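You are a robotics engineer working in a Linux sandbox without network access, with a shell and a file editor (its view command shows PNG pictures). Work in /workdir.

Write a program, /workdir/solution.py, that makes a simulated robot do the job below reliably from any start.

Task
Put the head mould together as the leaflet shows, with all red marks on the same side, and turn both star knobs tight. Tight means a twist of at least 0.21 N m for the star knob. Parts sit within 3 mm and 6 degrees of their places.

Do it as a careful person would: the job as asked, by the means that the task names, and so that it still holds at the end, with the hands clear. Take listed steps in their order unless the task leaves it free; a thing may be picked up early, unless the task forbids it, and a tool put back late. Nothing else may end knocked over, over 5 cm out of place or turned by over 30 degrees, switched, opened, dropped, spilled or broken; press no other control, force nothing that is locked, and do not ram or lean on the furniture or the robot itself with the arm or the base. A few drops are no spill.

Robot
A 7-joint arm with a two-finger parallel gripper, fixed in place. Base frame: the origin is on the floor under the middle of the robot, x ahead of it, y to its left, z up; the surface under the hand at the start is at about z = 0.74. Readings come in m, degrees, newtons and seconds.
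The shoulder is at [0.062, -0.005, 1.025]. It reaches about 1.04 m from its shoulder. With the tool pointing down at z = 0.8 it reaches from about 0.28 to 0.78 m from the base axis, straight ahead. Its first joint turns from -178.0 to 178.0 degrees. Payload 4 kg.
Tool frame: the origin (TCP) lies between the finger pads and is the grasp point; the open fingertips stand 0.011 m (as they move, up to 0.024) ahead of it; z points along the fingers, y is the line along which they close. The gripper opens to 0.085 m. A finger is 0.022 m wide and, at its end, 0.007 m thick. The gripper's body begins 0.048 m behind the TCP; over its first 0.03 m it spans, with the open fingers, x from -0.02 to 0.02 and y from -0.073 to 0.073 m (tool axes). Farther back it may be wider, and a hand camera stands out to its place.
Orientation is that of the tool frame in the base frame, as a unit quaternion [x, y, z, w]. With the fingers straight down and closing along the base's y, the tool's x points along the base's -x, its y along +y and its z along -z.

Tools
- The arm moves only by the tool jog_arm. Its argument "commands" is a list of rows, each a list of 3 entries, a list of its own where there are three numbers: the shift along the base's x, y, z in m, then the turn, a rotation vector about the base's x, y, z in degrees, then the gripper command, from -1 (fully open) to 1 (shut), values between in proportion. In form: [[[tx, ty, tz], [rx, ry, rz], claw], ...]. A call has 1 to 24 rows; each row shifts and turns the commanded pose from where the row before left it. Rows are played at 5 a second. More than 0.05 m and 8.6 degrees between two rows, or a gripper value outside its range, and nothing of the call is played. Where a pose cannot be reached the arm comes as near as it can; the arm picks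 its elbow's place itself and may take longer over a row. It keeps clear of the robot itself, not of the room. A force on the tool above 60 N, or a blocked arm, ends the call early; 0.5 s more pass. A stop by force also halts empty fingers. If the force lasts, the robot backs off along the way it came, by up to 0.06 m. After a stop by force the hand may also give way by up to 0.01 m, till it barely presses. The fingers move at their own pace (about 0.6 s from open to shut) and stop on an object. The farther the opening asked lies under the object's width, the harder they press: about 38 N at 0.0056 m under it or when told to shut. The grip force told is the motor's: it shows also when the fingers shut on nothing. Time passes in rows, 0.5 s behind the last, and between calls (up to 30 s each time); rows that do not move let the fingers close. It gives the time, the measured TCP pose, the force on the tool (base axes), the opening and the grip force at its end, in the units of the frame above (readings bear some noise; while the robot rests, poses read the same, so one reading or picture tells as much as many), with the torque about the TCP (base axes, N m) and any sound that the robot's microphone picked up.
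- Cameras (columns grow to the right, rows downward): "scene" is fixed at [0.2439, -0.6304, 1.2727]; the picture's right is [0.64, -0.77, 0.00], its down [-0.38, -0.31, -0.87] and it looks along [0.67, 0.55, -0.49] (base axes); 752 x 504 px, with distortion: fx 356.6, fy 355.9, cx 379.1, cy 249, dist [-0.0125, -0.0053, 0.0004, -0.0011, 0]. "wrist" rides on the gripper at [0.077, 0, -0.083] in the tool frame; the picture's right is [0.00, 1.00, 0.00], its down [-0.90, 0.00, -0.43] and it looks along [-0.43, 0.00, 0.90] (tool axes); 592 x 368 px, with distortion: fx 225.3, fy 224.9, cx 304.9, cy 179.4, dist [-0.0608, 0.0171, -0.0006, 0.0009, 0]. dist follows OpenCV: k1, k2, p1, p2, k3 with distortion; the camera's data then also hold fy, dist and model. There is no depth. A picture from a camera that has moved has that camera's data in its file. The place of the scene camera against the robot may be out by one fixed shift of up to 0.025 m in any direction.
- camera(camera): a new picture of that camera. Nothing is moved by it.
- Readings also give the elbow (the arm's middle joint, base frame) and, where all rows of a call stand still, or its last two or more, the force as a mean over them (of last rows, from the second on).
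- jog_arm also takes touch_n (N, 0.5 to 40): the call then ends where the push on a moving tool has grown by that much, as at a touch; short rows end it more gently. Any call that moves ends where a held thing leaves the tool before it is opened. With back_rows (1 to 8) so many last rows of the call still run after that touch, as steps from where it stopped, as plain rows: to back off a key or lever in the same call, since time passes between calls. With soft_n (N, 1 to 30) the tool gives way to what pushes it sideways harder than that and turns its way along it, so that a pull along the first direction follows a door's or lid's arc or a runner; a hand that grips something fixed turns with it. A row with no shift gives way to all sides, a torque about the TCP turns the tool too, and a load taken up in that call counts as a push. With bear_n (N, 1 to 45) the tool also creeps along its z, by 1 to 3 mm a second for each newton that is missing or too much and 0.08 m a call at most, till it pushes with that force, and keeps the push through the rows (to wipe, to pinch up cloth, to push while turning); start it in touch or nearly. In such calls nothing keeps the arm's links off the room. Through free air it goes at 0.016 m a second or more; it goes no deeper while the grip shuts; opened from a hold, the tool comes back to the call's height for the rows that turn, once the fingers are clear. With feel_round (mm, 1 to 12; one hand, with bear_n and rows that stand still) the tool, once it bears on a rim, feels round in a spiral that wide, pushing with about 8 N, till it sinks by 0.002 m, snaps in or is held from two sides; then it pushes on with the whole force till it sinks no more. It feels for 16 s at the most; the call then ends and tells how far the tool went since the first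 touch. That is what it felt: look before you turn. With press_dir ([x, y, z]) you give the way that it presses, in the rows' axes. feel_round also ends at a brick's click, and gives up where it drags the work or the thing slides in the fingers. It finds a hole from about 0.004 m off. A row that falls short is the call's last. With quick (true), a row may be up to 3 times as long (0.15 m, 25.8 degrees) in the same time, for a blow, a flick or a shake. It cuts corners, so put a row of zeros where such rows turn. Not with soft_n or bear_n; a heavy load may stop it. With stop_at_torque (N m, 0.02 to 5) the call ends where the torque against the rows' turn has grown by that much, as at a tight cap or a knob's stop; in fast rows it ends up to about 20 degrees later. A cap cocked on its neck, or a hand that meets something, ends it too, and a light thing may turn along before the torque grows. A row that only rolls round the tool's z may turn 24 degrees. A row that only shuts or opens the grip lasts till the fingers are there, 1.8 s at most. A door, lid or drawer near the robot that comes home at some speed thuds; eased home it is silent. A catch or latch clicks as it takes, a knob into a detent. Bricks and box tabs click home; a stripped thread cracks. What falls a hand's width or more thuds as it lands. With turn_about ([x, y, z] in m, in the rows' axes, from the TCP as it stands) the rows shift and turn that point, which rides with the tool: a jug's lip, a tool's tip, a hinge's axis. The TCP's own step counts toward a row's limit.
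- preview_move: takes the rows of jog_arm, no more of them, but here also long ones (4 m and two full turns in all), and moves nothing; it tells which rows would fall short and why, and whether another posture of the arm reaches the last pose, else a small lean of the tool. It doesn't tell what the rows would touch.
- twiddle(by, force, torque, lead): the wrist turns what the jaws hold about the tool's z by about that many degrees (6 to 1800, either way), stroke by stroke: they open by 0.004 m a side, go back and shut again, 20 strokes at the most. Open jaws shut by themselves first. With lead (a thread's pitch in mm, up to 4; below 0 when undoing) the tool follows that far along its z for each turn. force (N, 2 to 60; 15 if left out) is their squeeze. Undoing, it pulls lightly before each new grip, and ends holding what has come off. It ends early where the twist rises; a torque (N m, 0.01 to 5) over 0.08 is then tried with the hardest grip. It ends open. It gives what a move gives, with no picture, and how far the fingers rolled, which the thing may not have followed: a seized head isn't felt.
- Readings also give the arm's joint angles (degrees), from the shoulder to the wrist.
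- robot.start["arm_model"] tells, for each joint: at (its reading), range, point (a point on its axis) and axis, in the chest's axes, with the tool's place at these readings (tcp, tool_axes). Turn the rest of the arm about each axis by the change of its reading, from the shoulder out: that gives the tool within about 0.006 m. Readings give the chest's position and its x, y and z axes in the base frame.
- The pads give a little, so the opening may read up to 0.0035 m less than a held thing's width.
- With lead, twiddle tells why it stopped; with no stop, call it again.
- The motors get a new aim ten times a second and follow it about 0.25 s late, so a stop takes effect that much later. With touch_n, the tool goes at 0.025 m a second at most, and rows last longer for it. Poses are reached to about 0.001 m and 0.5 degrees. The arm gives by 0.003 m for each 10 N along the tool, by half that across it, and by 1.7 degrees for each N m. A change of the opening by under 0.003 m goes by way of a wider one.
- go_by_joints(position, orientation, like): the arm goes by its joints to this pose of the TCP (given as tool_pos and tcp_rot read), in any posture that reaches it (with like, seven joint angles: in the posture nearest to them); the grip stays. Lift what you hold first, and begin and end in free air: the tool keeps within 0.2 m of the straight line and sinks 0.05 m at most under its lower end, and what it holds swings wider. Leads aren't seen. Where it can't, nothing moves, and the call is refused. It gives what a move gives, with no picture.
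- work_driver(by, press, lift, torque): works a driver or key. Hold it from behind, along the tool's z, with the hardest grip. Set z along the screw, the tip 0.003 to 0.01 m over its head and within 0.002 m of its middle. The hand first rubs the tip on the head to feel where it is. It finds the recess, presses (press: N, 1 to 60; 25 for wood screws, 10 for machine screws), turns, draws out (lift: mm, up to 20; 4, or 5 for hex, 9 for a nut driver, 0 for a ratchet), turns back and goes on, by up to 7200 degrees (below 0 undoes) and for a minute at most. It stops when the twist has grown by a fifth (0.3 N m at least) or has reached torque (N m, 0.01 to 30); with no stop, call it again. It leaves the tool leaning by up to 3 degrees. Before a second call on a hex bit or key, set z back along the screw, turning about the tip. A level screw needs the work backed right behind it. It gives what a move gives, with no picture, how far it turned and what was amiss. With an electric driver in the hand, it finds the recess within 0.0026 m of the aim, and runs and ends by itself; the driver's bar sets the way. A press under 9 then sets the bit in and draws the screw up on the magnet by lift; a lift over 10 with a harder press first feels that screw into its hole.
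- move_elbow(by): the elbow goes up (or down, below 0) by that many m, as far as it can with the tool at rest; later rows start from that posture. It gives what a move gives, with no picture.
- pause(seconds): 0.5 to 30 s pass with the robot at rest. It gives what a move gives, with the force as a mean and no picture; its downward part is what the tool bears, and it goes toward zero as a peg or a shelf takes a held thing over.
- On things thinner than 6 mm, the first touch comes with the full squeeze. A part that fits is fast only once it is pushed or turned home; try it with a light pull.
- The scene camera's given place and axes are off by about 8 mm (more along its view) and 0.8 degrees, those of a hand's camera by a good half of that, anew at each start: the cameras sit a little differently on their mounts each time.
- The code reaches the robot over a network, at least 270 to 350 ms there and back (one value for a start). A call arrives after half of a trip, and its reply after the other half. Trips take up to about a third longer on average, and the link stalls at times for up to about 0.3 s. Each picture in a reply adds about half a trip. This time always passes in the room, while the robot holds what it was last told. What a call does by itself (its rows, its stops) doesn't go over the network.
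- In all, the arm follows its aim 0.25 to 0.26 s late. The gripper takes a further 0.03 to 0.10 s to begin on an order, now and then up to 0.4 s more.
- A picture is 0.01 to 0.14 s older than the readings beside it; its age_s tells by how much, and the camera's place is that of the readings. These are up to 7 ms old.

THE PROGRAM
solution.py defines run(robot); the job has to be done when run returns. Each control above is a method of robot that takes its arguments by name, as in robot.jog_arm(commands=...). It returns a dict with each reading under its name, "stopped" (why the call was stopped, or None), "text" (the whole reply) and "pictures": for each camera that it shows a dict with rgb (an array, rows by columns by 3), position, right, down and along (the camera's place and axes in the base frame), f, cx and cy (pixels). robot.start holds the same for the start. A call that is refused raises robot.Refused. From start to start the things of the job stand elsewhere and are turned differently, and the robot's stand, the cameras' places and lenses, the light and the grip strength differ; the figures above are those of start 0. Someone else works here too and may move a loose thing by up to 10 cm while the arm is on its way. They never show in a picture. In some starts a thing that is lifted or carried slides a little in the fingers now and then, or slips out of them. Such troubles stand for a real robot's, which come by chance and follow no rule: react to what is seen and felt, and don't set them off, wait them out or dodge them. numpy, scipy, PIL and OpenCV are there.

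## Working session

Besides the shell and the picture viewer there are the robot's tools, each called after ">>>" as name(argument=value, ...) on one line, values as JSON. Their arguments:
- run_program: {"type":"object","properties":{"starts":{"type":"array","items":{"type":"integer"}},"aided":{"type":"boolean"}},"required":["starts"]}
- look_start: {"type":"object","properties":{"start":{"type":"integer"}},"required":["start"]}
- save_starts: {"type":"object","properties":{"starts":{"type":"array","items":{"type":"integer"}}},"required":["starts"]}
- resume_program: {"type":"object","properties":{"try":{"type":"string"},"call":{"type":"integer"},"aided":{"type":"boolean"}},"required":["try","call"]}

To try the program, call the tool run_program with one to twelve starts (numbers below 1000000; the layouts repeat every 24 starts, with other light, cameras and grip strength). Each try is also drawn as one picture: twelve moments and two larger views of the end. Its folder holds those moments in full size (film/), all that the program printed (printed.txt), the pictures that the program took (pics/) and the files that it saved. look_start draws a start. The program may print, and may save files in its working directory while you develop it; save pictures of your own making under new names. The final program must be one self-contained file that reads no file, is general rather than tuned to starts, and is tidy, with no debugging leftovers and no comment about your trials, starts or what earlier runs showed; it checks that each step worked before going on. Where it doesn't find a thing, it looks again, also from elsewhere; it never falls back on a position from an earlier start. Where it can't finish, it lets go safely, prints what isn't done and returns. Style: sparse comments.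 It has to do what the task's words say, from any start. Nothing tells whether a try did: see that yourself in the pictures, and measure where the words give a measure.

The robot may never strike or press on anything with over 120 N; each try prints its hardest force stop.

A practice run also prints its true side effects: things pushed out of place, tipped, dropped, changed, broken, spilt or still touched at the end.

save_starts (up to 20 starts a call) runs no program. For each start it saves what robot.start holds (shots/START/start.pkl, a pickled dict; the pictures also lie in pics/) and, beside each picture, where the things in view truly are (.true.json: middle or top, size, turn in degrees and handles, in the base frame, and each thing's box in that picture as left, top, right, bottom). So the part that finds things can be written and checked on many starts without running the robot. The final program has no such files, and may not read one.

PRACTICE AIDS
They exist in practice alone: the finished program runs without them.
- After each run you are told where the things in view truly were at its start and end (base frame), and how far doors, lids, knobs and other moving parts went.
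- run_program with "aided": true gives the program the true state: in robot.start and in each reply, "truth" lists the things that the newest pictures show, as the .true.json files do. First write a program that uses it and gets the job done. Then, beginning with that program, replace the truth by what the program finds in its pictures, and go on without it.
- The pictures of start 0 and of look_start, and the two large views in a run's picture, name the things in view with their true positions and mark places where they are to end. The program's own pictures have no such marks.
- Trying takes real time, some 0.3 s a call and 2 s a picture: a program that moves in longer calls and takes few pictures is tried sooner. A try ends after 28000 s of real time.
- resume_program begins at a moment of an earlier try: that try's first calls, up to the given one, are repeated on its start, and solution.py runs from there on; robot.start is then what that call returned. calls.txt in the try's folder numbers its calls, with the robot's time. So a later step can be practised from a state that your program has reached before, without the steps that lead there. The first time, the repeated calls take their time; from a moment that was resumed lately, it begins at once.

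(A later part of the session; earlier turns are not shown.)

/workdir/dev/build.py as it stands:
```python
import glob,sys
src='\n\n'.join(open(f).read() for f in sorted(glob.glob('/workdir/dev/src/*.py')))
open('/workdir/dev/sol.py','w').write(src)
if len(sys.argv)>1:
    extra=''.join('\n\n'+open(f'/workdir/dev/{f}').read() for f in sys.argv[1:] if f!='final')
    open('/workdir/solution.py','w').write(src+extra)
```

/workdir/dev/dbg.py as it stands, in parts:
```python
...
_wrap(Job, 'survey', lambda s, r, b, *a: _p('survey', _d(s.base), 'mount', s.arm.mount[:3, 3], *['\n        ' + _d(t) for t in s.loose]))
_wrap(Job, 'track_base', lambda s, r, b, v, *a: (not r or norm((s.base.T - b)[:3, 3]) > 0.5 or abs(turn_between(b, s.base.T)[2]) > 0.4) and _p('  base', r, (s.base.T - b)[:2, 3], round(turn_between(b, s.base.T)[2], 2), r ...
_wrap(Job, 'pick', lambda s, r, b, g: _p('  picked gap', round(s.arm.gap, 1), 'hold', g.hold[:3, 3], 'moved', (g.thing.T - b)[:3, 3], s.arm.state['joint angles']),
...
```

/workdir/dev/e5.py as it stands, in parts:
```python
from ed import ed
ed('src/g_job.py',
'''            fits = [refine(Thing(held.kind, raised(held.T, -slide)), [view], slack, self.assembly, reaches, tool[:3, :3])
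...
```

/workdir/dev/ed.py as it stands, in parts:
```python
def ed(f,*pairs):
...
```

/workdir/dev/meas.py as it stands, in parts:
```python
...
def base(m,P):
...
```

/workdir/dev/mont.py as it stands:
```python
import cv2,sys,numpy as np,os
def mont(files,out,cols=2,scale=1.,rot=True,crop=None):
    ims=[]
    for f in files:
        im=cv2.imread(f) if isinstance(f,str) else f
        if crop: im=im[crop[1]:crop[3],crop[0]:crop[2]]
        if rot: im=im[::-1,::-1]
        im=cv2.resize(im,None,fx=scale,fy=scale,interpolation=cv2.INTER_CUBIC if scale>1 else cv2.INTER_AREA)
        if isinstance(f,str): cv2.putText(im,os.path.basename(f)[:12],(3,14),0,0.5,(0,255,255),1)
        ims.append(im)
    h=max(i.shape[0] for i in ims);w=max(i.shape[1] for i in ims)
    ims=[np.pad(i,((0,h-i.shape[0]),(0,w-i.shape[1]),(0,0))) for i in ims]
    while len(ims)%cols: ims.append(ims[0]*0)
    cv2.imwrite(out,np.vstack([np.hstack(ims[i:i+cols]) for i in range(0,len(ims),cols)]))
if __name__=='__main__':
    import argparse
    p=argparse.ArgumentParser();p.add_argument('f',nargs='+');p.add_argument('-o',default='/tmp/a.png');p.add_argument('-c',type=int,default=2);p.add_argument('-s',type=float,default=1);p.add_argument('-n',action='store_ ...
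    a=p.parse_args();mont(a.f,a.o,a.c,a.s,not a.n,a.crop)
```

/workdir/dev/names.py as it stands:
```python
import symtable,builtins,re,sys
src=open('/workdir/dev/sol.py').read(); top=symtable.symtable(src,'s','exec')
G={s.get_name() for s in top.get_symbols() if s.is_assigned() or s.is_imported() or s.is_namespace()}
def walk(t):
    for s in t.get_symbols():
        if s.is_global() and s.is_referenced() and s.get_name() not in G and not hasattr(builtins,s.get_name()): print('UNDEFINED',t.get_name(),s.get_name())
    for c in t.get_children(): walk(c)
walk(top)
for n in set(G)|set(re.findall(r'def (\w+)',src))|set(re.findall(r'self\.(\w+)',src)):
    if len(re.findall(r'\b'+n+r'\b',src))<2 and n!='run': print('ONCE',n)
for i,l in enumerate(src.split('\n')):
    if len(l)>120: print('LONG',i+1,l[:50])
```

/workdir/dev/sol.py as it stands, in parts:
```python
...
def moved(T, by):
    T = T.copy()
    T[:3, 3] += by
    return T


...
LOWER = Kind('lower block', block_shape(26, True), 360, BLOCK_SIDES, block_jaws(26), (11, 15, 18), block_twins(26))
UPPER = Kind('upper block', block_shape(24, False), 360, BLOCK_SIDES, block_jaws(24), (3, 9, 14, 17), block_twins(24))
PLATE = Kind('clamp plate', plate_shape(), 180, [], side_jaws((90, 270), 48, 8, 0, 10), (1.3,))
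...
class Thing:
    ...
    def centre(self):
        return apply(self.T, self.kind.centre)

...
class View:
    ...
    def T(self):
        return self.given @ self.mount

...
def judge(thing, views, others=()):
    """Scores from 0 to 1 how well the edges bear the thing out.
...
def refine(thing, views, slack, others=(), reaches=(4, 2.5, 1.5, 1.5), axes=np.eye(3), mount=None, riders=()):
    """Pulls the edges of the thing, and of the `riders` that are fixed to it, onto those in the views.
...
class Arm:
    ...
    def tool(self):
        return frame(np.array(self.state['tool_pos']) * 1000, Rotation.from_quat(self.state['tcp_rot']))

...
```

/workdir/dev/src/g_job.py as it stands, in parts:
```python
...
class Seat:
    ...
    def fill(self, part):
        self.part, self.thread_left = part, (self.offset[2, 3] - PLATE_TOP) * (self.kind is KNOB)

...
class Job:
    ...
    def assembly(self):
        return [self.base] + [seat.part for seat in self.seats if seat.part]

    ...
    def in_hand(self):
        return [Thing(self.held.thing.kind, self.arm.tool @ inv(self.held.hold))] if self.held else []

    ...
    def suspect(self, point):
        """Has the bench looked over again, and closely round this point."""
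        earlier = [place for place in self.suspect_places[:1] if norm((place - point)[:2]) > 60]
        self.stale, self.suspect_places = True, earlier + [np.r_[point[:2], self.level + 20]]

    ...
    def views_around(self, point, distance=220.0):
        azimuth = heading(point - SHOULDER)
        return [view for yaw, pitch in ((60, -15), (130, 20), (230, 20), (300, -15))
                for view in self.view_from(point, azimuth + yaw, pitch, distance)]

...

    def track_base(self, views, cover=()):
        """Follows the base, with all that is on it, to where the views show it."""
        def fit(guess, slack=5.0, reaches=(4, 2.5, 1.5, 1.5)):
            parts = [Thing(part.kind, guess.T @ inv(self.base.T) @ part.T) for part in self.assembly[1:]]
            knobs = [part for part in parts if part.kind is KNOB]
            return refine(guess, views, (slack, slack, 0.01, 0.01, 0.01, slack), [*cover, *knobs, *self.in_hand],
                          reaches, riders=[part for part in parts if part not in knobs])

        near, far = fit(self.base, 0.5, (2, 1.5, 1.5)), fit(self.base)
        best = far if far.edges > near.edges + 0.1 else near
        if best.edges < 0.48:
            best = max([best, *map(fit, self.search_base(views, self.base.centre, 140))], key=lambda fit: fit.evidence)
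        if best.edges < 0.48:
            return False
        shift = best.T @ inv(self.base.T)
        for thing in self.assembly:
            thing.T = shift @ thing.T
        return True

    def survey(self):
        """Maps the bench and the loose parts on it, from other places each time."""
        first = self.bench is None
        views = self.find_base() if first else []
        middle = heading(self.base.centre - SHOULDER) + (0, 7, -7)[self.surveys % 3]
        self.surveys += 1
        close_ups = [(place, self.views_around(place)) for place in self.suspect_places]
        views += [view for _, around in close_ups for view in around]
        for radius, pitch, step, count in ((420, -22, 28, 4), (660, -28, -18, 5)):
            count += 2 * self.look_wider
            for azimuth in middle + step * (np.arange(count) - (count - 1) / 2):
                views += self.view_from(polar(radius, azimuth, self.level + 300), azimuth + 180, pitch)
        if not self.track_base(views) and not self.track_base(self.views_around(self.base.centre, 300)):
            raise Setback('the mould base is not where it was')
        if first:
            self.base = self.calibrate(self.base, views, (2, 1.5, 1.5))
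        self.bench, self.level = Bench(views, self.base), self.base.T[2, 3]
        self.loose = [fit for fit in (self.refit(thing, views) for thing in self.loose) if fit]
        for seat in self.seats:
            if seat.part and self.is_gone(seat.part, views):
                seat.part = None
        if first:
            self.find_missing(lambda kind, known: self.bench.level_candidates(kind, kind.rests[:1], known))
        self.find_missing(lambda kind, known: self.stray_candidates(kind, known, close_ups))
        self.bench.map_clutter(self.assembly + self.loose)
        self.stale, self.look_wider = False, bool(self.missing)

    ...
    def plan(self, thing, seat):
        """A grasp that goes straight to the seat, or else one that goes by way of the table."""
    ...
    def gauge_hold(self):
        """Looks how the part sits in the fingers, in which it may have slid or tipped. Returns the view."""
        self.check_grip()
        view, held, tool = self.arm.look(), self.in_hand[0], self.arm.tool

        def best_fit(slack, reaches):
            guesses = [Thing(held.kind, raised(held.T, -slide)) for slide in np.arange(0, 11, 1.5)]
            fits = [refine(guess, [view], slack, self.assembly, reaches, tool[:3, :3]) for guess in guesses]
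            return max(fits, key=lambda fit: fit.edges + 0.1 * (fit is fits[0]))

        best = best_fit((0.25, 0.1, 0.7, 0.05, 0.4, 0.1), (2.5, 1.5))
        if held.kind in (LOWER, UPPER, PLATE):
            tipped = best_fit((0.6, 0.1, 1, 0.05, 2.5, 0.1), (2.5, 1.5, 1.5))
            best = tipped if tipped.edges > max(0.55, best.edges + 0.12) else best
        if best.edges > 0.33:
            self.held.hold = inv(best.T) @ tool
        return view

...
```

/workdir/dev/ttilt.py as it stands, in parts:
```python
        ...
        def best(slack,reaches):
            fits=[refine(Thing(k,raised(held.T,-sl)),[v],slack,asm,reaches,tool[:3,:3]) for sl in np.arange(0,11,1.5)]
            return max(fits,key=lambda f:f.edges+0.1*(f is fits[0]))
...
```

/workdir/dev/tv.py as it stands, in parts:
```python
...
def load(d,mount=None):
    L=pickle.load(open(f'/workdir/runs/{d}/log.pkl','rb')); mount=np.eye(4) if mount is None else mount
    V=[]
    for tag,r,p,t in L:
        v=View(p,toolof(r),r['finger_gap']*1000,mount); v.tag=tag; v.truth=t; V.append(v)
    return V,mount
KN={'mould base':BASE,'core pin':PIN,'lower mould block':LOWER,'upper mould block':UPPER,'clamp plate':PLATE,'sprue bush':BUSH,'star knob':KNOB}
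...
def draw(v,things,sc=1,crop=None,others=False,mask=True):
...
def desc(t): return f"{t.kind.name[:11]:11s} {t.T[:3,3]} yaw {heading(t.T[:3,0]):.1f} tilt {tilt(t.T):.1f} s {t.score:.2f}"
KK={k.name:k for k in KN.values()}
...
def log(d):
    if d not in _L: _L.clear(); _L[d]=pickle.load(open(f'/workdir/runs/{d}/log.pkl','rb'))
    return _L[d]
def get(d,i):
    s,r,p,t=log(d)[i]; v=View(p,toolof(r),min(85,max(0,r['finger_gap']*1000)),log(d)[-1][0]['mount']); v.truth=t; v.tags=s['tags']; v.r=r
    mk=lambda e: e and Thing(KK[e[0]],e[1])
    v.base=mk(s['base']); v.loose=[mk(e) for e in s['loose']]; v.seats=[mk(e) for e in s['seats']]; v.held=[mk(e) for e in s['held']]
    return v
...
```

```bash
cd /workdir/dev; cat ed.py; grep -n "clamp\|SETBACK\|survey" ../runs/026_start246/dbg.txt | cut -c1-200 | tail -30; cat > /tmp/a.py <<'E'
from tv import *
d='026_start246'
for i in range(70,112):
    s,r,p,t=log(d)[i]; print(i,s['tags'],np.round(r['tool_pos'],3),[ (x['centre'],x.get('tilt'),x['yaw']) for x in t if x['name']=='clamp plate'])
E
./py /tmp/a.py
```

```text
def ed(f,*pairs):
    p=f'/workdir/dev/{f}'; s=open(p).read()
    for a,b in zip(pairs[::2],pairs[1::2]):
        if isinstance(a,tuple):
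            i=s.index(a[0]); j=s.index(a[1],i) if a[1] else len(s); s=s[:i]+b+s[j:]
        else:
            assert a in s,(f,a); s=s.replace(a,b)
    open(p,'w').write(s)
1:  80.0   121 #13 survey mould [535.5  84.6 740.1] y-141.9 t0.0 s0.72 e0.76 mount [-1.3 -2.  -0.1] 
2:        clamp [731.9 113.7 740.4] y81.4 t0.0 s0.86 e0.90 
37: 278.1   369 #30 SETBACK the lower block slipped out of the fingers
43: 348.6   510 #42 survey mould [535.5  84.5 740.1] y-141.9 t0.0 s0.72 e0.76 mount [-1.3 -2.  -0.1] 
44:        clamp [732.1 113.6 740.2] y81.3 t0.0 s0.83 e0.88 
68: 498.8   674 #54 SETBACK the upper block slipped out of the fingers
74: 574.4   844 #67 survey mould [535.5  84.5 740.1] y-141.9 t0.0 s0.72 e0.76 mount [-1.3 -2.  -0.1] 
75:        clamp [732.  113.5 740.3] y81.3 t0.0 s0.85 e0.89 
87: 656.8   910 #72 PICK clamp [732.  113.5 740.3] y81.3 t0.0 s0.85 e0.89 w48 lean 0 roll -108 open 18 cost 0.9
90: 688.0   954 #74 SETBACK the clamp plate slipped out of the fingers
93: 789.2  1098 #90 SETBACK the mould base is not where it was
96: 897.7  1212 #106 SETBACK the mould base is not where it was
99:1010.4  1342 #123 SETBACK the mould base is not where it was
102:1119.2  1470 #139 SETBACK the mould base is not where it was
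105:1226.3  1581 #155 SETBACK the mould base is not where it was
108:1337.5  1691 #172 SETBACK the mould base is not where it was
111:1444.6  1792 #188 SETBACK the mould base is not where it was
70 ['insert', 'gauge_hold'] [0.51 0.06 0.88] [([0.731, 0.113, 0.745], 0, -99.0)]
71 ['insert', 'gauge_hold'] [0.51 0.06 0.82] [([0.731, 0.113, 0.745], 0, -99.0)]
72 ['inspect'] [0.51 0.06 0.86] [([0.731, 0.113, 0.745], 0, -99.0)]
73 ['pick'] [0.73 0.11 0.92] [([0.731, 0.113, 0.745], 0, -99.0)]
74 ['pick'] [0.73 0.11 0.81] [([0.731, 0.113, 0.745], 0, -99.0)]
75 ['survey'] [0.54 0.1  0.91] [([0.544, 0.091, 0.836], 0, 29.0)]
76 ['survey'] [0.58 0.05 0.92] [([0.544, 0.091, 0.836], 0, 29.0)]
77 ['survey'] [0.57 0.13 0.92] [([0.544, 0.091, 0.836], 0, 29.0)]
78 ['survey'] [0.55 0.07 0.92] [([0.544, 0.091, 0.836], 0, 29.0)]
79 ['survey'] [ 0.38 -0.2   0.94] [([0.544, 0.091, 0.836], 0, 29.0)]
80 ['survey'] [ 0.44 -0.03  0.93] [([0.544, 0.091, 0.836], 0, 29.0)]
81 ['survey'] [0.41 0.15 0.93] [([0.544, 0.091, 0.836], 0, 29.0)]
82 ['survey'] [0.5  0.45 0.93] [([0.544, 0.091, 0.836], 0, 29.0)]
83 ['survey'] [0.62 0.3  0.93] [([0.544, 0.091, 0.836], 0, 29.0)]
84 ['survey'] [0.68 0.11 0.93] [([0.544, 0.091, 0.836], 0, 29.0)]
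85 ['survey'] [ 0.69 -0.09  0.93] [([0.544, 0.091, 0.836], 0, 29.0)]
86 ['survey'] [ 0.63 -0.28  0.93] [([0.544, 0.091, 0.836], 0, 29.0)]
87 ['survey'] [0.54 0.08 0.98] [([0.544, 0.091, 0.836], 0, 29.0)]
88 ['survey'] [0.62 0.01 0.94] [([0.544, 0.091, 0.836], 0, 29.0)]
89 ['survey'] [0.59 0.18 0.94] [([0.544, 0.091, 0.836], 0, 29.0)]
90 ['survey'] [0.54 0.09 0.98] [([0.544, 0.091, 0.836], 0, 29.0)]
91 ['survey'] [0.54 0.1  0.92] [([0.544, 0.091, 0.836], 0, 29.0)]
92 ['survey'] [0.58 0.05 0.92] [([0.544, 0.091, 0.836], 0, 29.0)]
93 ['survey'] [0.57 0.13 0.92] [([0.544, 0.091, 0.836], 0, 29.0)]
94 ['survey'] [0.55 0.07 0.92] [([0.544, 0.091, 0.836], 0, 29.0)]
95 ['survey'] [ 0.4  -0.16  0.93] [([0.544, 0.091, 0.836], 0, 29.0)]
96 ['survey'] [0.44 0.02 0.93] [([0.544, 0.091, 0.836], 0, 29.0)]
97 ['survey'] [0.39 0.2  0.93] [([0.544, 0.091, 0.836], 0, 29.0)]
98 ['survey'] [0.44 0.5  0.93] [([0.544, 0.091, 0.836], 0, 29.0)]
99 ['survey'] [0.58 0.36 0.93] [([0.544, 0.091, 0.836], 0, 29.0)]
100 ['survey'] [0.66 0.19 0.93] [([0.544, 0.091, 0.836], 0, 29.0)]
101 ['survey'] [ 0.69 -0.01  0.93] [([0.544, 0.091, 0.836], 0, 29.0)]
102 ['survey'] [ 0.66 -0.2   0.93] [([0.544, 0.091, 0.836], 0, 29.0)]
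103 ['survey'] [0.54 0.08 0.98] [([0.544, 0.091, 0.836], 0, 29.0)]
104 ['survey'] [0.62 0.01 0.94] [([0.544, 0.091, 0.836], 0, 29.0)]
105 ['survey'] [0.59 0.18 0.94] [([0.544, 0.091, 0.836], 0, 29.0)]
106 ['survey'] [0.53 0.09 0.98] [([0.544, 0.091, 0.836], 0, 29.0)]
107 ['survey'] [0.54 0.1  0.92] [([0.544, 0.091, 0.836], 0, 29.0)]
108 ['survey'] [0.58 0.05 0.92] [([0.544, 0.091, 0.836], 0, 29.0)]
109 ['survey'] [0.57 0.13 0.92] [([0.544, 0.091, 0.836], 0, 29.0)]
110 ['survey'] [0.55 0.07 0.92] [([0.544, 0.091, 0.836], 0, 29.0)]
111 ['survey'] [ 0.35 -0.24  0.93] [([0.544, 0.091, 0.836], 0, 29.0)]
```

```bash
cd /workdir/dev; cat src/e_arm.py src/f_grasps.py; cat plain.sh; cat noknob.py; ls
```

```text
# ---------------------------------------------------------------- the arm

SHOULDER = np.array([60.0, 0.0, 1025.0])
UPPER_ARM, FOREARM, WRIST_TO_TCP = 421.0, 314.0, 309.0
WRIST_NEAREST, WRIST_REACH = 265.0, 722.0
CAMERA_AT, CAMERA_ALONG = np.array([77.0, 0, -83]), np.array([-0.43, 0, 0.903])
FULL_GAP = 85.0
STILL = (np.zeros(3), np.zeros(3))


class Setback(Exception):
    """A step went wrong and may be tried again."""


def pointing_down(at, yaw, pitch=0.0):
    """At yaw 0 the camera is on the -x side; a positive pitch leans the hand towards its camera."""
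    return pose(at, yaw, 180 - pitch)


def wrist_of(T):
    return T[..., :3, 3] - WRIST_TO_TCP * T[..., :3, 2] - SHOULDER


def roll_of(T):
    """About the angle of the last joint at this pose."""
    return wrap(heading(T[..., :3, 1].T) + 90 - heading(wrist_of(T).T))


def wrist_bend(T):
    """The angle between forearm and tool with the elbow up."""
    stretch, along = norm(wrist_of(T), axis=-1, keepdims=True), unit(wrist_of(T))
    cosine = ((stretch ** 2 + FOREARM ** 2 - UPPER_ARM ** 2) / (2 * stretch * FOREARM)).clip(-1, 1)
    forearm = along * cosine - unit((0, 0, 1) - along * along[..., 2:]) * np.sqrt(1 - cosine ** 2)
    return np.degrees(np.arccos((forearm * T[..., :3, 2]).sum(-1).clip(-1, 1)))


def within_reach(T):
    """The pose, drawn in towards the robot as far as is needed to reach it."""
    wrist = wrist_of(T)
    excess = norm(wrist[:2]) - np.sqrt(WRIST_REACH ** 2 - wrist[2] ** 2)
    return moved(T, -max(0, excess) * direction(heading(wrist)))


class Chain:
    def __init__(self, start):
        model, axes, origin = start['arm_model'], np.array(start['chest axes']), np.array(start['chest position'])
        self.zero, self.limits = np.radians(model['at']), np.radians(model['range'])
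        self.points = (np.array(model['point']) @ axes + origin) * 1000
        self.axes = unit(np.array(model['axis']) @ axes)
        self.tool = frame((np.array(model['tcp']) @ axes + origin) * 1000,
                          Rotation.from_matrix((np.array(model['tool_axes']) @ axes).T))

    def forward(self, joints):
        T, points, axes = np.eye(4), [], []
        for point, axis, angle in zip(self.points, self.axes, joints - self.zero):
            points.append(apply(T, point))
            axes.append(T[:3, :3] @ axis)
            turn = Rotation.from_rotvec(axis * angle)
            T = T @ frame(point - turn.apply(point), turn)
        return T @ self.tool, np.array(points), np.array(axes)

    def joints_for(self, target):
        """Elbow-up joint angles in degrees, or None if the pose is out of reach."""
        margin = np.array([0.25, 0.2, 0.25, 0.1, 0.25, 0.1, 0.25])
        upright = np.array([0, 0, 3, 0, 0, 0, 0])
        roll, solutions = roll_of(target), []
        for seed in [roll] + [roll - 360 * np.sign(roll)] * int(abs(roll) > 135):
            joints = np.radians([heading(wrist_of(target)), 40, 0, 80, 0, 57, seed])
            for i in range(60):
                T, points, axes = self.forward(joints)
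                error = np.r_[target[:3, 3] - T[:3, 3], 300 * np.radians(turn_between(T, target))]
                over = joints.clip(self.limits[:, 0] + margin, self.limits[:, 1] - margin) - joints
                rows = np.vstack([np.cross(axes, T[:3, 3] - points).T, 300 * axes.T,
                                  np.diag(300 * (over != 0)), np.diag(upright), 4 * np.eye(7)])
                step = np.linalg.lstsq(rows, np.r_[error, 300 * over, -upright * joints, np.zeros(7)], rcond=None)[0]
                if abs(step).max() < 1e-3:
                    break
                joints += step * min(1, 0.4 * 0.95 ** i / abs(step).max())
            if norm(error) < 4:
                solutions.append(np.degrees(joints))
        return min(solutions, key=lambda q: abs(q[2]), default=None)


class Arm:
    def __init__(self, robot):
        self.robot, self.state = robot, robot.start
        self.chain = Chain(robot.start)
        self.mount = np.eye(4)
        self.opening = self.gap

    @property
    def tool(self):
        return frame(np.array(self.state['tool_pos']) * 1000, Rotation.from_quat(self.state['tcp_rot']))

    @property
    def gap(self):
        return float(np.clip(self.state['finger_gap'] * 1000, 0, FULL_GAP))

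    def look(self):
        return View(self.robot.camera(camera='wrist')['pictures']['wrist'], self.tool, self.gap, self.mount)

    def jog(self, steps, **options):
        """Plays (shift, turn) steps; False if they were cut short."""
        claw = float(np.clip(1 - 2 * self.opening / FULL_GAP, -1, 1))
        rows = [[(np.asarray(shift) / 1000).tolist(), np.asarray(turn, float).tolist(), claw] for shift, turn in steps]
        for i in range(0, len(rows), 24):
            self.state = self.robot.jog_arm(commands=rows[i:i + 24], **options)
            if self.state['stopped'] or 'out of reach' in self.state['text']:
                return False
        return True

    def open_to(self, gap):
        self.opening = gap
        self.jog([STILL])

    def follow(self, poses, step=25.0, **options):
        steps = []
        for A, B in zip([self.tool, *poses], poses):
            shift, turn = B[:3, 3] - A[:3, 3], turn_between(A, B)
            n = int(np.ceil(max(norm(shift) / step, norm(turn) / 8, 1e-6)))
            steps += [(shift / n, turn / n)] * n
        return self.jog(steps, **options)

    def rise(self, by, step=25.0, **options):
        return self.follow([raised(self.tool, by)], step, **options)

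    def settle(self, target, tolerance=0.3):
        for _ in range(7):
            shift, turn = target[:3, 3] - self.tool[:3, 3], turn_between(self.tool, target)
            if norm(shift[:2]) < tolerance and abs(shift[2]) < 2 * tolerance and norm(turn) < 2 * tolerance:
                return
            if norm(shift) > 10 or norm(turn) > 5 or not self.jog([(0.6 * shift, 0.5 * turn), STILL]):
                return

    def sweep(self, target):
        """Poses on the straight way to the target, turning the way that the last joint allows."""
        ends, yaws, leans = (self.tool, target), [], []
        joints = self.chain.joints_for(target)
        for T, roll in zip(ends, (self.state['joint angles'][6], roll_of(target) if joints is None else joints[6])):
            yaws.append(heading(wrist_of(T)) - 180 + roll + wrap(roll_of(T) - roll))
            leans.append(turn_between(pointing_down(T[:3, 3], yaws[-1]), T))
        a, b = (np.r_[T[:3, 3], yaw, lean] for T, yaw, lean in zip(ends, yaws, leans))
        n = int(max(norm((b - a)[:3]) / 20, norm((b - a)[3:]) / 7)) + 2
        return [frame(p[:3], Rotation.from_rotvec(p[4:], degrees=True)) @ pointing_down((0, 0, 0), p[3])
                for p in np.linspace(a, b, n)]

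    def swing_to(self, target):
        """Goes by the joints, which also puts the elbow back up."""
        joints = self.chain.joints_for(target)
        if joints is None:
            return False
        try:
            self.state = self.robot.go_by_joints(position=(target[:3, 3] / 1000).tolist(), like=joints.tolist(),
                                                 orientation=Rotation.from_matrix(target[:3, :3]).as_quat().tolist())
        except self.robot.Refused:
            return False
        return not self.state['stopped']
# ---------------------------------------------------------------- choosing grasps

HAND_BODY = [((-41, -45, -150), (41, 45, -70)), ((-50, -50, -310), (50, 50, -132)),
             ((40, -25, -116), (108, 25, -72)), ((-70, -22, -144), (-38, 22, -91)),
             ((45, -48, -195), (90, 48, -145))]
PITCHES = (0, 8, -8, 16, -16, 24, -24, 32, -32, 40, -40, 47, -47, 54, -54, -60)
HOVER, RELEASE = 45.0, 10.0


def lattice(piece, spacing):
    """Points on the surface of a convex piece given by its eight corners."""
    piece = piece.reshape(2, 2, 2, 3)
    counts = [int(norm(np.diff(piece, axis=axis), axis=3).max() / spacing) + 2 for axis in range(3)]
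    a, b, c = (np.linspace((1, 0), (0, 1), n) for n in counts)
    surface = np.ones(counts, bool)
    surface[1:-1, 1:-1, 1:-1] = False
    return np.einsum('ai,bj,ck,ijkd->abcd', a, b, c, piece)[surface]


@functools.cache
def hand_points(gap):
    pieces = finger_pieces(gap)
    return np.vstack([lattice(piece, 5) for piece in pieces[:4]] + [lattice(piece, 11) for piece in pieces[4:]]
                     + [lattice(corners(*box), 14) for box in HAND_BODY])


class Obstacles:
    """Heights of everything on the bench, also grown sideways by several margins."""

    def __init__(self, bench, things):
        self.bench, heights = bench, bench.heights(things)
        self.grown = {margin: cv2.dilate(heights, disc(margin)) for margin in (0, 2, 6, 12, 20)}

    def overlap(self, points, margin):
        return (self.grown[margin][self.bench.cells(points)] + self.bench.level - points[..., 2]).max(-1)

    def crowding(self, points):
        """Cost of bringing the points straight down to where they are."""
        cells, height = self.bench.cells(points), points[:, 2] - self.bench.level
        depths = [(self.grown[margin][cells] - height).max() for margin in (0, 2, 6, 12)]
        return np.inf if depths[0] > 3 else np.dot((20, 6, 2, 0.6), ramp(np.array(depths), -0.9, 1))


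class Grasp:
    def __init__(self, thing, tool, jaw, opening, cost):
        self.thing, self.tool, self.jaw, self.opening, self.cost = thing, tool, jaw, opening, cost
        self.hold, self.width = inv(thing.T) @ tool, jaw.width
        self.goal = None

    def is_like(self, other):
        return norm((self.tool - other.tool)[:3, 3]) < 8 and abs(self.tool[:3, 1] @ other.tool[:3, 1]) > 0.9

    def close_at(self, tool):
        """Works out the hold once the pads have centred the part and lined it up."""
        T = inv(tool) @ self.thing.T
        middle = apply(T, self.jaw.patch.mean(0))
        self.hold = inv(pose(middle * (1, 0, 1), 90 - heading(T[:3, :3] @ self.jaw.along)) @ moved(T, -middle))


def strain(tools, roll_weight):
    """Cost of tool poses for the arm; infinite where it cannot hover over them."""
    wrist = wrist_of(tools)
    stretch = np.maximum(norm(wrist, axis=-1), norm(wrist + (0, 0, HOVER), axis=-1))
    cost = 2 * ramp(stretch, 660, WRIST_REACH) + roll_weight * ramp(abs(roll_of(tools)), 110, 175) ** 2
    cramped = (norm(wrist[..., :2], axis=-1) < WRIST_NEAREST) | (wrist_bend(tools) > 108)
    return np.where((stretch > WRIST_REACH) | cramped | (tools[..., 2, 2] > -0.45), np.inf, cost)


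def pad_contact(thing, jaw, attitude, low, shift):
    """The tool pose with the pads' lowest corner `low` over the thing's foot, if they hold enough of it."""
    tip, points = tip_reach(jaw.width), thing.points
    x, z = np.meshgrid(np.arange(-11, 11.1, 1.0), tip - np.arange(0, 36, 0.5))
    pad = apply(attitude, np.c_[x.ravel(), np.zeros(x.size), z.ravel()])
    lift = points[:, 2].min() + low + abs(attitude[2, 1]) * jaw.width / 2 - pad[:, 2].min()
    patch = apply(thing.T, jaw.patch)
    bottom, top = patch[:, 2].min() - lift, patch[:, 2].max() - lift
    touching = pad[(pad[:, 2] > bottom - 0.5) & (pad[:, 2] < top + 0.5)]
    if not len(touching) or top - pad[:, 2].min() < 4:
        return None
    aside = shift * direction(heading(attitude[:3, 1]) + 90)
    tool = moved(attitude, (*(patch.mean(0) - touching.mean(0) + aside)[:2], lift))
    x, _, z = apply(inv(tool), points).T
    wider = abs((thing.kind.points - jaw.patch[0]) @ jaw.along) > jaw.width / 2 + 1.5
    in_the_way = (abs(x) < 20) & (z < tip - 38) | wider & (abs(x) < 12.5) & (z < tip + 1.5)
    return None if in_the_way.any() else tool


def grasp_by(thing, jaw, pitch, low, shift, obstacles):
    """The hand also leans sideways towards the robot, as little as its reach needs."""
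    closing = thing.T[:3, :3] @ jaw.along
    slope = np.degrees(np.arcsin(closing[2]))
    for lean in np.array([0, 1, 2, 4, 6]) * np.sign(closing @ (thing.centre - SHOULDER)):
        roll = lean + slope * (abs(slope) > 10)
        attitude = pose(yaw=heading(closing) - 90, roll=roll) @ pointing_down((0, 0, 0), 0, pitch)
        tool = pad_contact(thing, jaw, attitude, low, shift)
        if tool is None:
            return None
        effort = strain(tool, 2) + (pitch / 20) ** 2 + abs(pitch) / 20 + (roll / 15) ** 2 + abs(lean)
        if np.isfinite(effort):
            crowding, spare = min((obstacles.crowding(apply(tool, hand_points(jaw.width + spare))) + penalty, spare)
                                  for spare, penalty in ((18, 0), (11, 0.4), (6, 1.5)))
            return Grasp(thing, tool, jaw, jaw.width + spare, jaw.cost + effort + crowding + 2.5 * (shift != 0))
    return None


def grasps_on(thing, obstacles, failed):
    """All grasps, cheapest first. Those like a failed one cost more."""
    kind, grasps = thing.kind, []
    shifts = np.array([0, -1, 1]) * kind.size.max() / 6
    for jaw in kind.jaws:
        if abs(thing.T[2, :3] @ jaw.along) > 0.6:
            continue
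        middle = apply(thing.T, jaw.patch)[:, 2].mean() - thing.points[:, 2].min()
        lows = kind.lows if tilt(thing.T) < 4 else np.unique((middle + np.array([-14, -8, -4, 4, 12])).clip(1.3))
        for pitch, (rank, low), shift in itertools.product(PITCHES, enumerate(lows), shifts):
            grasp = grasp_by(thing, jaw, pitch, low, shift, obstacles)
            if grasp and np.isfinite(grasp.cost):
                grasp.cost += 0.7 * rank + 8 * sum(map(grasp.is_like, failed))
                grasps.append(grasp)
    return sorted(grasps, key=lambda grasp: grasp.cost)


def cost_to_right(kind, T, obstacles):
    """What it takes to get a part upright from this pose. On its side, it is taken from its top end."""
    if tilt(T) < 10 or tilt(T) > 170:
        return tilt(T) / 3
    tool = pointing_down(apply(T, kind.centre) + (0, 0, 25), heading(T[:3, 2]) + 180, 47)
    return 25 + strain(tool, 0) + obstacles.crowding(apply(tool, hand_points(60)))


def best_transfer(grasps, goals, extra, obstacles, chain, limit=100.0):
    """The cheapest grasp that also brings its thing to one of the goals."""
    best, goals = None, np.array(goals)
    for grasp in grasps:
        if grasp.cost + np.min(extra) >= limit:
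            break
        tools = goals @ grasp.hold
        lean = np.degrees(np.arccos(-tools[:, 2, 2].clip(-1, 1)))
        costs = grasp.cost + extra + strain(tools, 7) + (lean / 30) ** 2 + 100 * tools[:, 2, 1] ** 2
        for i in np.argsort(costs)[:60]:
            if costs[i] >= limit:
                break
            cost = costs[i] + obstacles.crowding(apply(tools[i], hand_points(grasp.width + RELEASE)))
            if cost < limit:
                if chain.joints_for(grasp.tool) is None:
                    break
                if chain.joints_for(tools[i]) is not None:
                    best, limit, grasp.goal = grasp, cost - 0.05, i
    return best
#!/bin/bash
# usage: plain.sh starts... ; builds drop harness with those starts plain
cd /workdir/dev
python3 - "$@" <<'EOP' > plainlist.py
import pickle,sys
print('_PLAIN =',[pickle.load(open(f'/workdir/shots/{s}/start.pkl','rb'))['pictures']['wrist']['position'].tolist() for s in sys.argv[1:]])
EOP
python3 build.py dbg.py plainlist.py drops.py
def _rd(s, seat): seat.thread_left = 0
def _ti(s, seat): s.torque_stops = 3
Job.run_down, Job.tighten = _rd, _ti
P8.pkl
P8b.pkl
build.py
catches.sh
col.py
dbg.py
drops.py
e1.py
e2.py
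e3.py
e4.py
e5.py
ed.py
final_v1.py
hand.py
m1.py
m2.py
m3.py
m8.pkl
meas.py
mont.py
mot0.py
names.py
noknob.py
phys.py
phys0.py
plain.sh
plainlist.py
py
show.sh
sol.py
sol_v1.py
src
survey_old.py
t1.py
tbias.py
tdet.py
thold.py
tplan.py
trefit.py
treplay.py
ttilt.py
tv.py
```

```bash
cd /workdir/dev; cat > /tmp/e.py <<'E'
from ed import ed
ed('src/g_job.py',
"def track_base(self, views, cover=()):","def track_base(self, views, cover=(), least=0.48):",
"""        if best.edges < 0.48:
            return False""","""        if best.edges < least:
            return False""",
"""        if not self.track_base(views) and not self.track_base(self.views_around(self.base.centre, 300)):""",
"""        if not self.track_base(views) and not self.track_base(self.views_around(self.base.centre, 300), least=0.3):""")
ed('dbg.py',"lambda s, r, b, v, *a: (not r or norm((s.base.T","lambda s, r, b, v, *a, **k: (not r or norm((s.base.T","lambda s, *a: s.base.T.copy()","lambda s, *a, **k: s.base.T.copy()")
E
./py /tmp/e.py; python3 build.py; cat drops.py; cat > /tmp/a.py <<'E'
from tv import *
d='026_start246'
V=[get(d,i) for i in range(75,91)]
st=pickle.load(open('/workdir/shots/0/start.pkl','rb'))
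class R: start=st
j=Job(R); v=V[0]
j.base=v.base; j.level=v.base.T[2,3]; j.loose=v.loose
for t in j.loose: t.edges=0.6
for a,b in zip(j.seats,v.seats): a.fill(b)
j.bench=1
it=iter(V)
j.view_from=lambda *a,**k: [next(it)] if not (abs(a[2]+22)<1 and j.__dict__.setdefault('n',[]).append(1) is None and len(j.n)==4) else []
j.suspect(np.array([544,91,0.]))
t0=time.time(); j.survey(); print(time.time()-t0)
print(desc(j.base)); 
for t in j.loose: print(desc(t),t.edges)
print([s.part is not None for s in j.seats])
p=[t for t in j.loose if t.kind is PLATE]
if p:
    g,spin,stop=j.plan(p[0],j.seats[6]); print(g.tool,g.cost,spin is None,g.hold)
cv2.imwrite('/tmp/a.png',mont([draw(v,p+j.assembly[:1]) for v in V[:4]],2))
E
./py /tmp/a.py
```

```text
_carry, _step, _rd0, _ti0 = Job.carry, Job.step, Job.run_down, Job.tighten
_dropped, _tries = set(), collections.Counter()
def _carry2(s, target):
    seat = s.next_seat
    if seat in _dropped: return _carry(s, target)
    _dropped.add(seat); rng = s._rng; kind = s.held.thing.kind
    mode = rng.choice(['edge', 'top', 'rim', 'table'], p=[.35, .3, .15, .2]); here = s.in_hand[0].centre
    if mode == 'edge': at = apply(s.base.T, (rng.uniform(-80, 80), rng.choice([-1, 1]) * (42 + rng.uniform(-3, kind.size[1] / 2)), 0))
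    elif mode == 'top': at = apply(s.base.T, (rng.uniform(-70, 70), rng.uniform(-35, 35), 0))
    elif mode == 'rim':
        P = s.bench.places(s.bench.relief > 14, s.bench.floor); P = P[norm(P[:, :2], axis=1) < 700]; at = P[norm(P - here + rng.normal(0, 40, 3), axis=1).argmin()] + rng.normal(0, 4, 3)
    else: at = here
    T = moved(s.arm.tool, (*(at - here)[:2], rng.uniform(45, 100)))
    if mode == 'table':
        T = frame(T[:3, 3], Rotation.from_rotvec(direction(heading(here) - 90) * rng.uniform(15, 35), degrees=True) * Rotation.from_matrix(T[:3, :3]))
    _carry(s, within_reach(T)); _p('DROP', mode, _d(s.in_hand[0]))
    s.arm.open_to(85); s.arm.rise(40); s.arm.open_to(0); s.check_grip()
def _step2(s):
    seat = s.next_seat; _tries[seat] += 1
    if seat and _tries[seat] > 6 and not s.held:
        _p('GIVE UP', seat.kind.name); s.seats = [x for x in s.seats if x is not seat and x.parent is not seat]; s.loose = []; s.stale = True; s.suspect_places = []
        return
    _step(s)
def _rd(s, seat): seat.thread_left = 0
def _ti(s, seat): s.torque_stops = 3
_run2 = run
def run(robot):
    f = robot.start['pictures']['wrist']['position']
    if not any(norm(np.subtract(f, p)) < 3e-4 for p in _PLAIN):
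        Job.carry, Job.step, Job.run_down, Job.tighten, Job._rng = _carry2, _step2, _rd, _ti, np.random.default_rng(int(sum(np.abs(f)) * 1e4))
    _run2(robot)
99.82015752792358
mould base  [535.6   84.44 740.11] yaw -141.9 tilt 0.0 s 1.00
star knob   [565.15 -44.3  740.39] yaw 40.8 tilt 0.0 s 0.51 0.6186073600115192
star knob   [451.71 -43.83 740.11] yaw 42.4 tilt 0.0 s 0.44 0.5809140607816687
sprue bush  [672.24 -23.53 739.95] yaw -3.7 tilt 0.0 s 0.56 0.6564848680764837
clamp plate [544.79  91.89 830.96] yaw 28.8 tilt 0.2 s 0.84 0.8916942189849599
[True, True, True, True, True, True, False, False, False, False]
[[  0.88   0.48  -0.   544.78]
 [  0.48  -0.88  -0.    91.9 ]
 [ -0.     0.    -1.   853.04]
 [  0.     0.     0.     1.  ]] 0.0 False [[ 1.   -0.   -0.    0.03]
 [-0.   -1.    0.   -0.04]
 [-0.   -0.   -1.   22.07]
 [ 0.    0.    0.    1.  ]]Traceback (most recent call last):
  File "/tmp/a.py", line 21, in <module>
    cv2.imwrite('/tmp/a.png',mont([draw(v,p+j.assembly[:1]) for v in V[:4]],2))
                             ~~~~^^^^^^^^^^^^^^^^^^^^^^^^^^^^^^^^^^^^^^^^^^^^^
  File "/workdir/dev/mont.py", line 14, in mont
    cv2.imwrite(out,np.vstack([np.hstack(ims[i:i+cols]) for i in range(0,len(ims),cols)]))
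    ~~~~~~~~~~~^^^^^^^^^^^^^^^^^^^^^^^^^^^^^^^^^^^^^^^^^^^^^^^^^^^^^^^^^^^^^^^^^^^^^^^^^^^
cv2.error: OpenCV(4.12.0) :-1: error: (-5:Bad argument) in function 'imwrite'
> Overload resolution failed:
>  - Expected 'filename' to be a str or path-like object
>  - Expected 'filename' to be a str or path-like object
```

```bash
cd /workdir/dev; ls -d ../runs/*253*; grep -n -A28 "PICK clamp" ../runs/02*_start253/dbg.txt | cut -c1-170 | head -60; cat thold.py
```

```text
../runs/026_start253
56: 429.6   529 #43 PICK clamp [716.5  53.5 740. ] y89.1 t0.0 s0.85 e0.87 w48 lean 0 roll -96 open 11 cost 1.4
57- 450.5   546 #45   picked gap 48.0 hold [ 0.4  0.  22.2] moved [-0.   0.3  0.2] [5.3, 63.6, 1.6, 52.8, -1.5, 63.6, -94.4]
58- 460.5   558 #46   hold [0. 0. 0.] [0. 0. 0.] 0.24
59- 460.5   558 #46   base True [ 0.2 -0.7] -0.01 0.71
60- 465.4   563 #47   hold [0. 0. 0.] [0. 0. 0.] 0.25
61- 476.4   577 #47   stop ['jog'] stopped in row 4: the force on the tool changed by as much a [620.6  62.5 852.4] [-0.5, -0.2, -1.6] gap 48.0 
62- 476.4   579 #48   hold [0. 0. 0.] [0. 0. 0.] 0.26
63- 479.2   584 #49   hold [0. 0. 0.] [0. 0. 0.] 0.27
64- 486.6   596 #49   stop ['jog'] stopped in row 5: the force on the tool changed by as much a [620.6  62.6 852.7] [0.5, -1.0, -1.3] gap 48.0 
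65- 486.6   599 #50   hold [0. 0. 0.] [0. 0. 0.] 0.27
66- 494.4   610 #50   stop ['jog'] stopped in row 3: the force on the tool changed by as much a [621.4  62.7 852.7] [-0.1, 0.7, -2.0] gap 48.0 
67- 494.4   612 #51   hold [0. 0. 0.] [0. 0. 0.] 0.28
68- 503.6   624 #51   stop ['jog'] stopped in row 4: the force on the tool changed by as much a [621.6  63.4 852.4] [-0.7, 0.0, -1.9] gap 48.0 
69- 503.6   626 #52   hold [0. 0. 0.] [0. 0. 0.] 0.28
70- 515.0   644 #52   settle [ 0.6 -0.3  0. ] [0.2 0.2 0. ]
71- 516.4   647 #52   stop ['jog'] stopped in row 3: the force on the tool changed by as much a [619.   62.5 852.7] [0.7, 0.2, -2.1] gap 48.0 
72- 516.4   649 #53   hold [0. 0. 0.] [0. 0. 0.] 0.28
73- 521.8   658 #53   stop ['jog'] stopped in row 3: the force on the tool changed by as much a [619.6  63.3 852.5] [-0.3, 0.9, -1.6] gap 48.0 
74- 521.8   660 #54   hold [0. 0. 0.] [0. 0. 0.] 0.29
75- 533.2   673 #54   settle [-0.3  0.6  0.5] [0.2 0.2 0. ]
76- 534.8   677 #54   stop ['jog'] stopped in row 4: the force on the tool changed by as much a [619.4  61.4 851.8] [-0.9, 0.7, -1.9] gap 48.0 
77- 534.8   678 #55   hold [0. 0. 0.] [0. 0. 0.] 0.27
78- 547.6   693 #55   stop ['jog'] stopped in row 4: the force on the tool changed by as much a [620.7  61.9 851.8] [0.2, 0.8, -0.7] gap 48.0 
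79- 547.6   695 #56   hold [0. 0. 0.] [0. 0. 0.] 0.27
80- 556.9   708 #56   stop ['jog'] stopped in row 3: the force on the tool changed by as much a [621.9  62.3 852. ] [-0.6, 0.1, -1.5] gap 48.0 
81- 556.9   710 #57   hold [0. 0. 0.] [0. 0. 0.] 0.27
82- 561.2   715 #57   stop ['jog'] stopped in row 4: the force on the tool changed by as much a [620.9  63.8 851.6] [-0.6, 0.1, -1.9] gap 48.0 
83- 561.2   717 #58   hold [0. 0. 0.] [0. 0. 0.] 0.26
84- 565.6   725 #58   stop ['jog'] stopped in row 4: the force on the tool changed by as much a [619.1  64.3 851.5] [-0.4, -0.9, -2.3] gap 48.0 
--
108: 685.5   869 #75 PICK clamp [442.9 -74.3 740.1] y120.1 t0.0 s0.84 e0.88 w48 lean 0 roll -49 open 18 cost 0.0
109- 734.7   894 #77   picked gap 48.2 hold [ 0.1  0.  23. ] moved [-0.2 -0.3  0.1] [-11.5, 37.7, -0.2, 117.3, -0.3, 25.0, -48.6]
110- 741.4   904 #78   hold [0.1 0.2 3.6] [ 0.  -0.2 -0. ] 0.88
111- 746.6   911 #79   hold [-0.2  0.  -0. ] [-0.   0.  -0.1] 0.94
112- 753.1   924 #79   stop ['jog'] stopped in row 12: the force on the tool changed by as much  [619.8  62.7 835. ] [-0.5, 0.0, -2.4] gap 48.2 
113- 753.1   924 #79   in [ 0.3 -0.2  0.5] [12.9, 45.9, 12.1, 78.2, -10.4, 57.0, -92.9]
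114- 756.8   933 #80   SEATED clamp [619.8  62.8 808. ] y-94.0 t0.0 s0.92 e0.94 [0.3 0.1 0. ]
115- 756.8   937 #80 PICK sprue [784.   93.6 739.8] y-1.7 t0.0 s0.50 e0.63 w20 lean 16 roll -27 open 18 cost 1.4
116- 788.8   967 #82   picked gap 19.8 hold [-3.9  1.1 58.2] moved [-0.4  0.1 -0. ] [11.0, 60.5, 1.2, 55.1, 8.2, 50.5, -32.0]
117- 794.8   981 #83   hold [0.  0.  0.6] [ 0.  -0.1  0. ] 0.69
118- 799.2   993 #84   hold [-0.   0.  -0.1] [0. 0. 0.] 0.65
119- 808.1  1011 #84   in [-0.3 -0.4  3.5] [27.2, 49.8, 23.9, 73.0, -2.7, 63.8, -103.2]
120- 811.9  1020 #85   SEATED sprue [619.4  62.7 782. ] y-93.9 t0.0 s0.75 e0.80 [ 0.2 -0.2 -0. ]
121- 811.9  1023 #85 PICK star  [478.  116.  740.1] y52.5 t0.0 s0.46 e0.60 w28 lean 0 roll -83 open 18 cost 0.0
122- 832.5  1048 #87   picked gap 28.0 hold [-0.   0.1 27.9] moved [0.  0.1 0. ] [16.5, 40.0, 1.9, 108.9, -2.7, 31.0, -82.1]
123- 841.8  1072 #88   hold [-0.  -0.  -0.2] [-0.   0.2 -0. ] 0.54
124- 846.3  1083 #89   hold [ 0. -0. -0.] [-0.   0.1 -0. ] 0.48
125- 850.2  1097 #89   stop ['jog'] stopped in row 6: the force on the tool changed by as much a [625.1 135.4 853.1] [0.9, 0.3, 0.3] gap 28.0 
126- 850.2  1097 #89   in [0.1 0.4 0.4] [-6.4, 54.0, -42.8, 71.0, 36.7, 68.5, 63.8]
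127- 853.9  1108 #90   SEATED star  [624.6 135.3 825. ] y-78.1 t0.0 s0.60 e0.67 [0.3 0.  0. ]
128- 853.9  1110 #90 PICK star  [634.9 -65.9 740.1] y6.7 t0.0 s0.41 e0.50 w28 lean 0 roll -47 open 11 cost 1.0
129- 878.5  1134 #92   picked gap 27.8 hold [-0.1  0.1 27.5] moved [-0.4  0.1 -0. ] [-7.0, 53.1, -0.4, 76.6, 0.2, 50.4, -45.1]
130- 883.7  1147 #93   hold [0.1 0.  0.5] [ 0.   0.1 -0. ] 0.58
131- 883.7  1147 #93   base True [-0.2  0.6] 0.09 0.64
132- 888.0  1157 #94   hold [-0.2  0.  -1.6] [ 0.   0.2 -0. ] 0.6
133- 898.6  1170 #94   settle [-1.   0.1 -0.6] [ 0.2 -0.   0. ]
134- 900.9  1174 #94   stop ['jog'] stopped in row 7: the force on the tool changed by as much a [615.   -8.6 850.4] [0.0, -0.1, 0.5] gap 27.8 
135- 900.9  1174 #94   in [-0.9  0.2 -0.9] [5.0, 43.7, 10.9, 79.4, -9.0, 57.8, -86.0]
136- 905.1  1181 #95   SEATED star  [614.8  -9.5 825. ] y-93.7 t0.0 s0.68 e0.72 [-0.1  0.1  0. ]
from tv import *
names={v:k for k,v in KN.items()}
for d in sys.argv[1:]:
    print('==',d)
    for i,(s,r,p,t) in enumerate(log(d)):
        if not s['held']: continue
        nxt=log(d)[i+1][0]
        k=KK[s['held'][0][0]]; th=Thing(k,s['held'][0][1]); tool=toolof(r)
        c=[x for x in t or [] if x['name']==names[k]]
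        if not c: print(i,k.name,'not in truth'); continue
        x=min(c,key=lambda x:norm(np.array(x['centre'])[:2]*1000-th.centre[:2]))
        cen=np.r_[np.array(x['centre'])[:2]*1000,np.mean(x['foot_top_z'])*1000]
        e=cen-th.centre; h=heading(tool[:3,1])-90
        e=pose(yaw=-h)[:3,:3]@e
        print(i,k.name[:5],'lean %.0f'%(180-tilt(tool)),'true-est',e.round(1),'h %.1f'%(np.ptp(x['foot_top_z'])*1000-k.size[2]),'z %.1f'%(x['foot_top_z'][0]*1000-740),'dyaw %.1f'%wrap(x['yaw']-heading(th.T[:3,0])) if k.period>200 else '')
```

```bash
cd /workdir/dev; cat > /tmp/e.py <<'E'
from ed import ed
ed('src/g_job.py',
("        def best_fit(slack, reaches):","        if best.edges > 0.33:\n            self.held.hold"),
'''        def best_fit(slack, reaches, shifts=(0,)):
            guesses = [Thing(held.kind, moved(held.T, shift * tool[:3, 0] - (0, 0, slide)))
                       for shift in sorted(shifts, key=abs) for slide in np.arange(0, 11, 1.5)]
            fits = [refine(guess, [view], slack, self.assembly, reaches, tool[:3, :3]) for guess in guesses]
            return max(fits, key=lambda fit: fit.edges + 0.1 * (fit is fits[0]))

        best = best_fit((0.25, 0.1, 0.7, 0.05, 0.4, 0.1), (2.5, 1.5))
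        if held.kind in (LOWER, UPPER, PLATE):
            shifts = (0,) if best.edges > 0.4 else range(-45, 46, 3)
            other = best_fit((0.6, 0.1, 1, 0.05, 2.5, 0.1), (2.5, 1.5, 1.5), shifts)
            best = other if other.edges > max(0.55, best.edges + 0.12) else best
''')
E
./py /tmp/e.py; python3 build.py; cat > /tmp/a.py <<'E'
from tv import *
import glob
names={v:k for k,v in KN.items()}
st=pickle.load(open('/workdir/shots/0/start.pkl','rb'))
class R: start=st
for d in sys.argv[1:]:
  txt=open(f'/workdir/runs/{d}/dbg.txt').read().split('\n')
  idx=[int(l.split('#')[1].split()[0]) for l in txt if '  hold [' in l and float(l.split()[-1])<0.45]
  n=0
  for i in idx:
    s,r,p,t=log(d)[i]
    if not s['held'] or KK[s['held'][0][0]] not in (LOWER,UPPER,PLATE): continue
    n+=1
    if n>3: break
    v=get(d,i); j=Job(R); j.base=v.base
    for a,b in zip(j.seats,v.seats): a.fill(b)
    j.arm.state=r; j.arm.look=lambda: v
    class G: thing=v.held[0]; hold=inv(v.held[0].T)@v.tool; width=0
    j.held=G; t0=time.time(); j.gauge_hold(); th=j.in_hand[0]
    c=[x for x in t or [] if x['name']==names[th.kind]]
    x=min(c,key=lambda x:norm(np.array(x['centre'])[:2]*1000-th.centre[:2]))
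    print(d,i,th.kind.name,'before',np.array(x['centre'])*1000-v.held[0].centre,'after',np.array(x['centre'])*1000-th.centre,judge(th,[v],j.assembly).edges,time.time()-t0)
E
./py /tmp/a.py $(cd ../runs; ls -d 025* 026*)
```

```text
025_start240 42 upper block before [ 0.06 -0.56 -0.92] after [-0.05 -1.32 -0.23] 0.8055551884059512 0.1286323070526123
025_start245 51 upper block before [-0.6  -0.88 -0.41] after [-0.59 -0.95 -0.35] 0.43684392671279254 0.13910436630249023
026_start244 59 upper block before [1.71 0.28 0.78] after [1.71 0.28 0.78] 0.0960516169176398 2.1734731197357178
026_start253 46 clamp plate before [ 1.63 29.96 -0.51] after [-0.33  0.05 -0.18] 0.8941824927170441 2.858628511428833
026_start253 47 clamp plate before [ 1.57 30.07  0.49] after [-0.34  0.15  0.02] 0.881685676096238 2.932124614715576
026_start253 48 clamp plate before [ 2.39 29.94  0.79] after [ 0.31 -0.11  0.45] 0.8484317980166469 2.7914695739746094
```

```bash
cd /workdir/dev; ./py names.py; python3 build.py final; cd ..; wc -l solution.py; awk 'length>120' solution.py | wc -l; grep -n "pickle\|open(\|truth\|_p(" solution.py; head -30 solution.py; python3 -c "import solution"; cp solution.py dev/final_v2.py
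```

```text
1706 solution.py
0
"""Assembles the head mould. Lengths are in mm, angles in degrees, poses are 4x4 matrices."""
import collections
import contextlib
import copy
import functools
import itertools

import cv2
import numpy as np
from numpy.linalg import inv, norm
from scipy.spatial.transform import Rotation

NOMINAL_TABLE = 740.0
STEEL, GREY, DARK, RED, BRASS, TABLE, MAT = range(7)


# ---------------------------------------------------------------- geometry

def pose(at=(0, 0, 0), yaw=0.0, pitch=0.0, roll=0.0):
    return frame(at, Rotation.from_euler('ZYX', [yaw, pitch, roll], degrees=True))


def frame(at, rotation):
    T = np.eye(4)
    T[:3, :3], T[:3, 3] = rotation.as_matrix(), at
    return T


def moved(T, by):
    T = T.copy()
```

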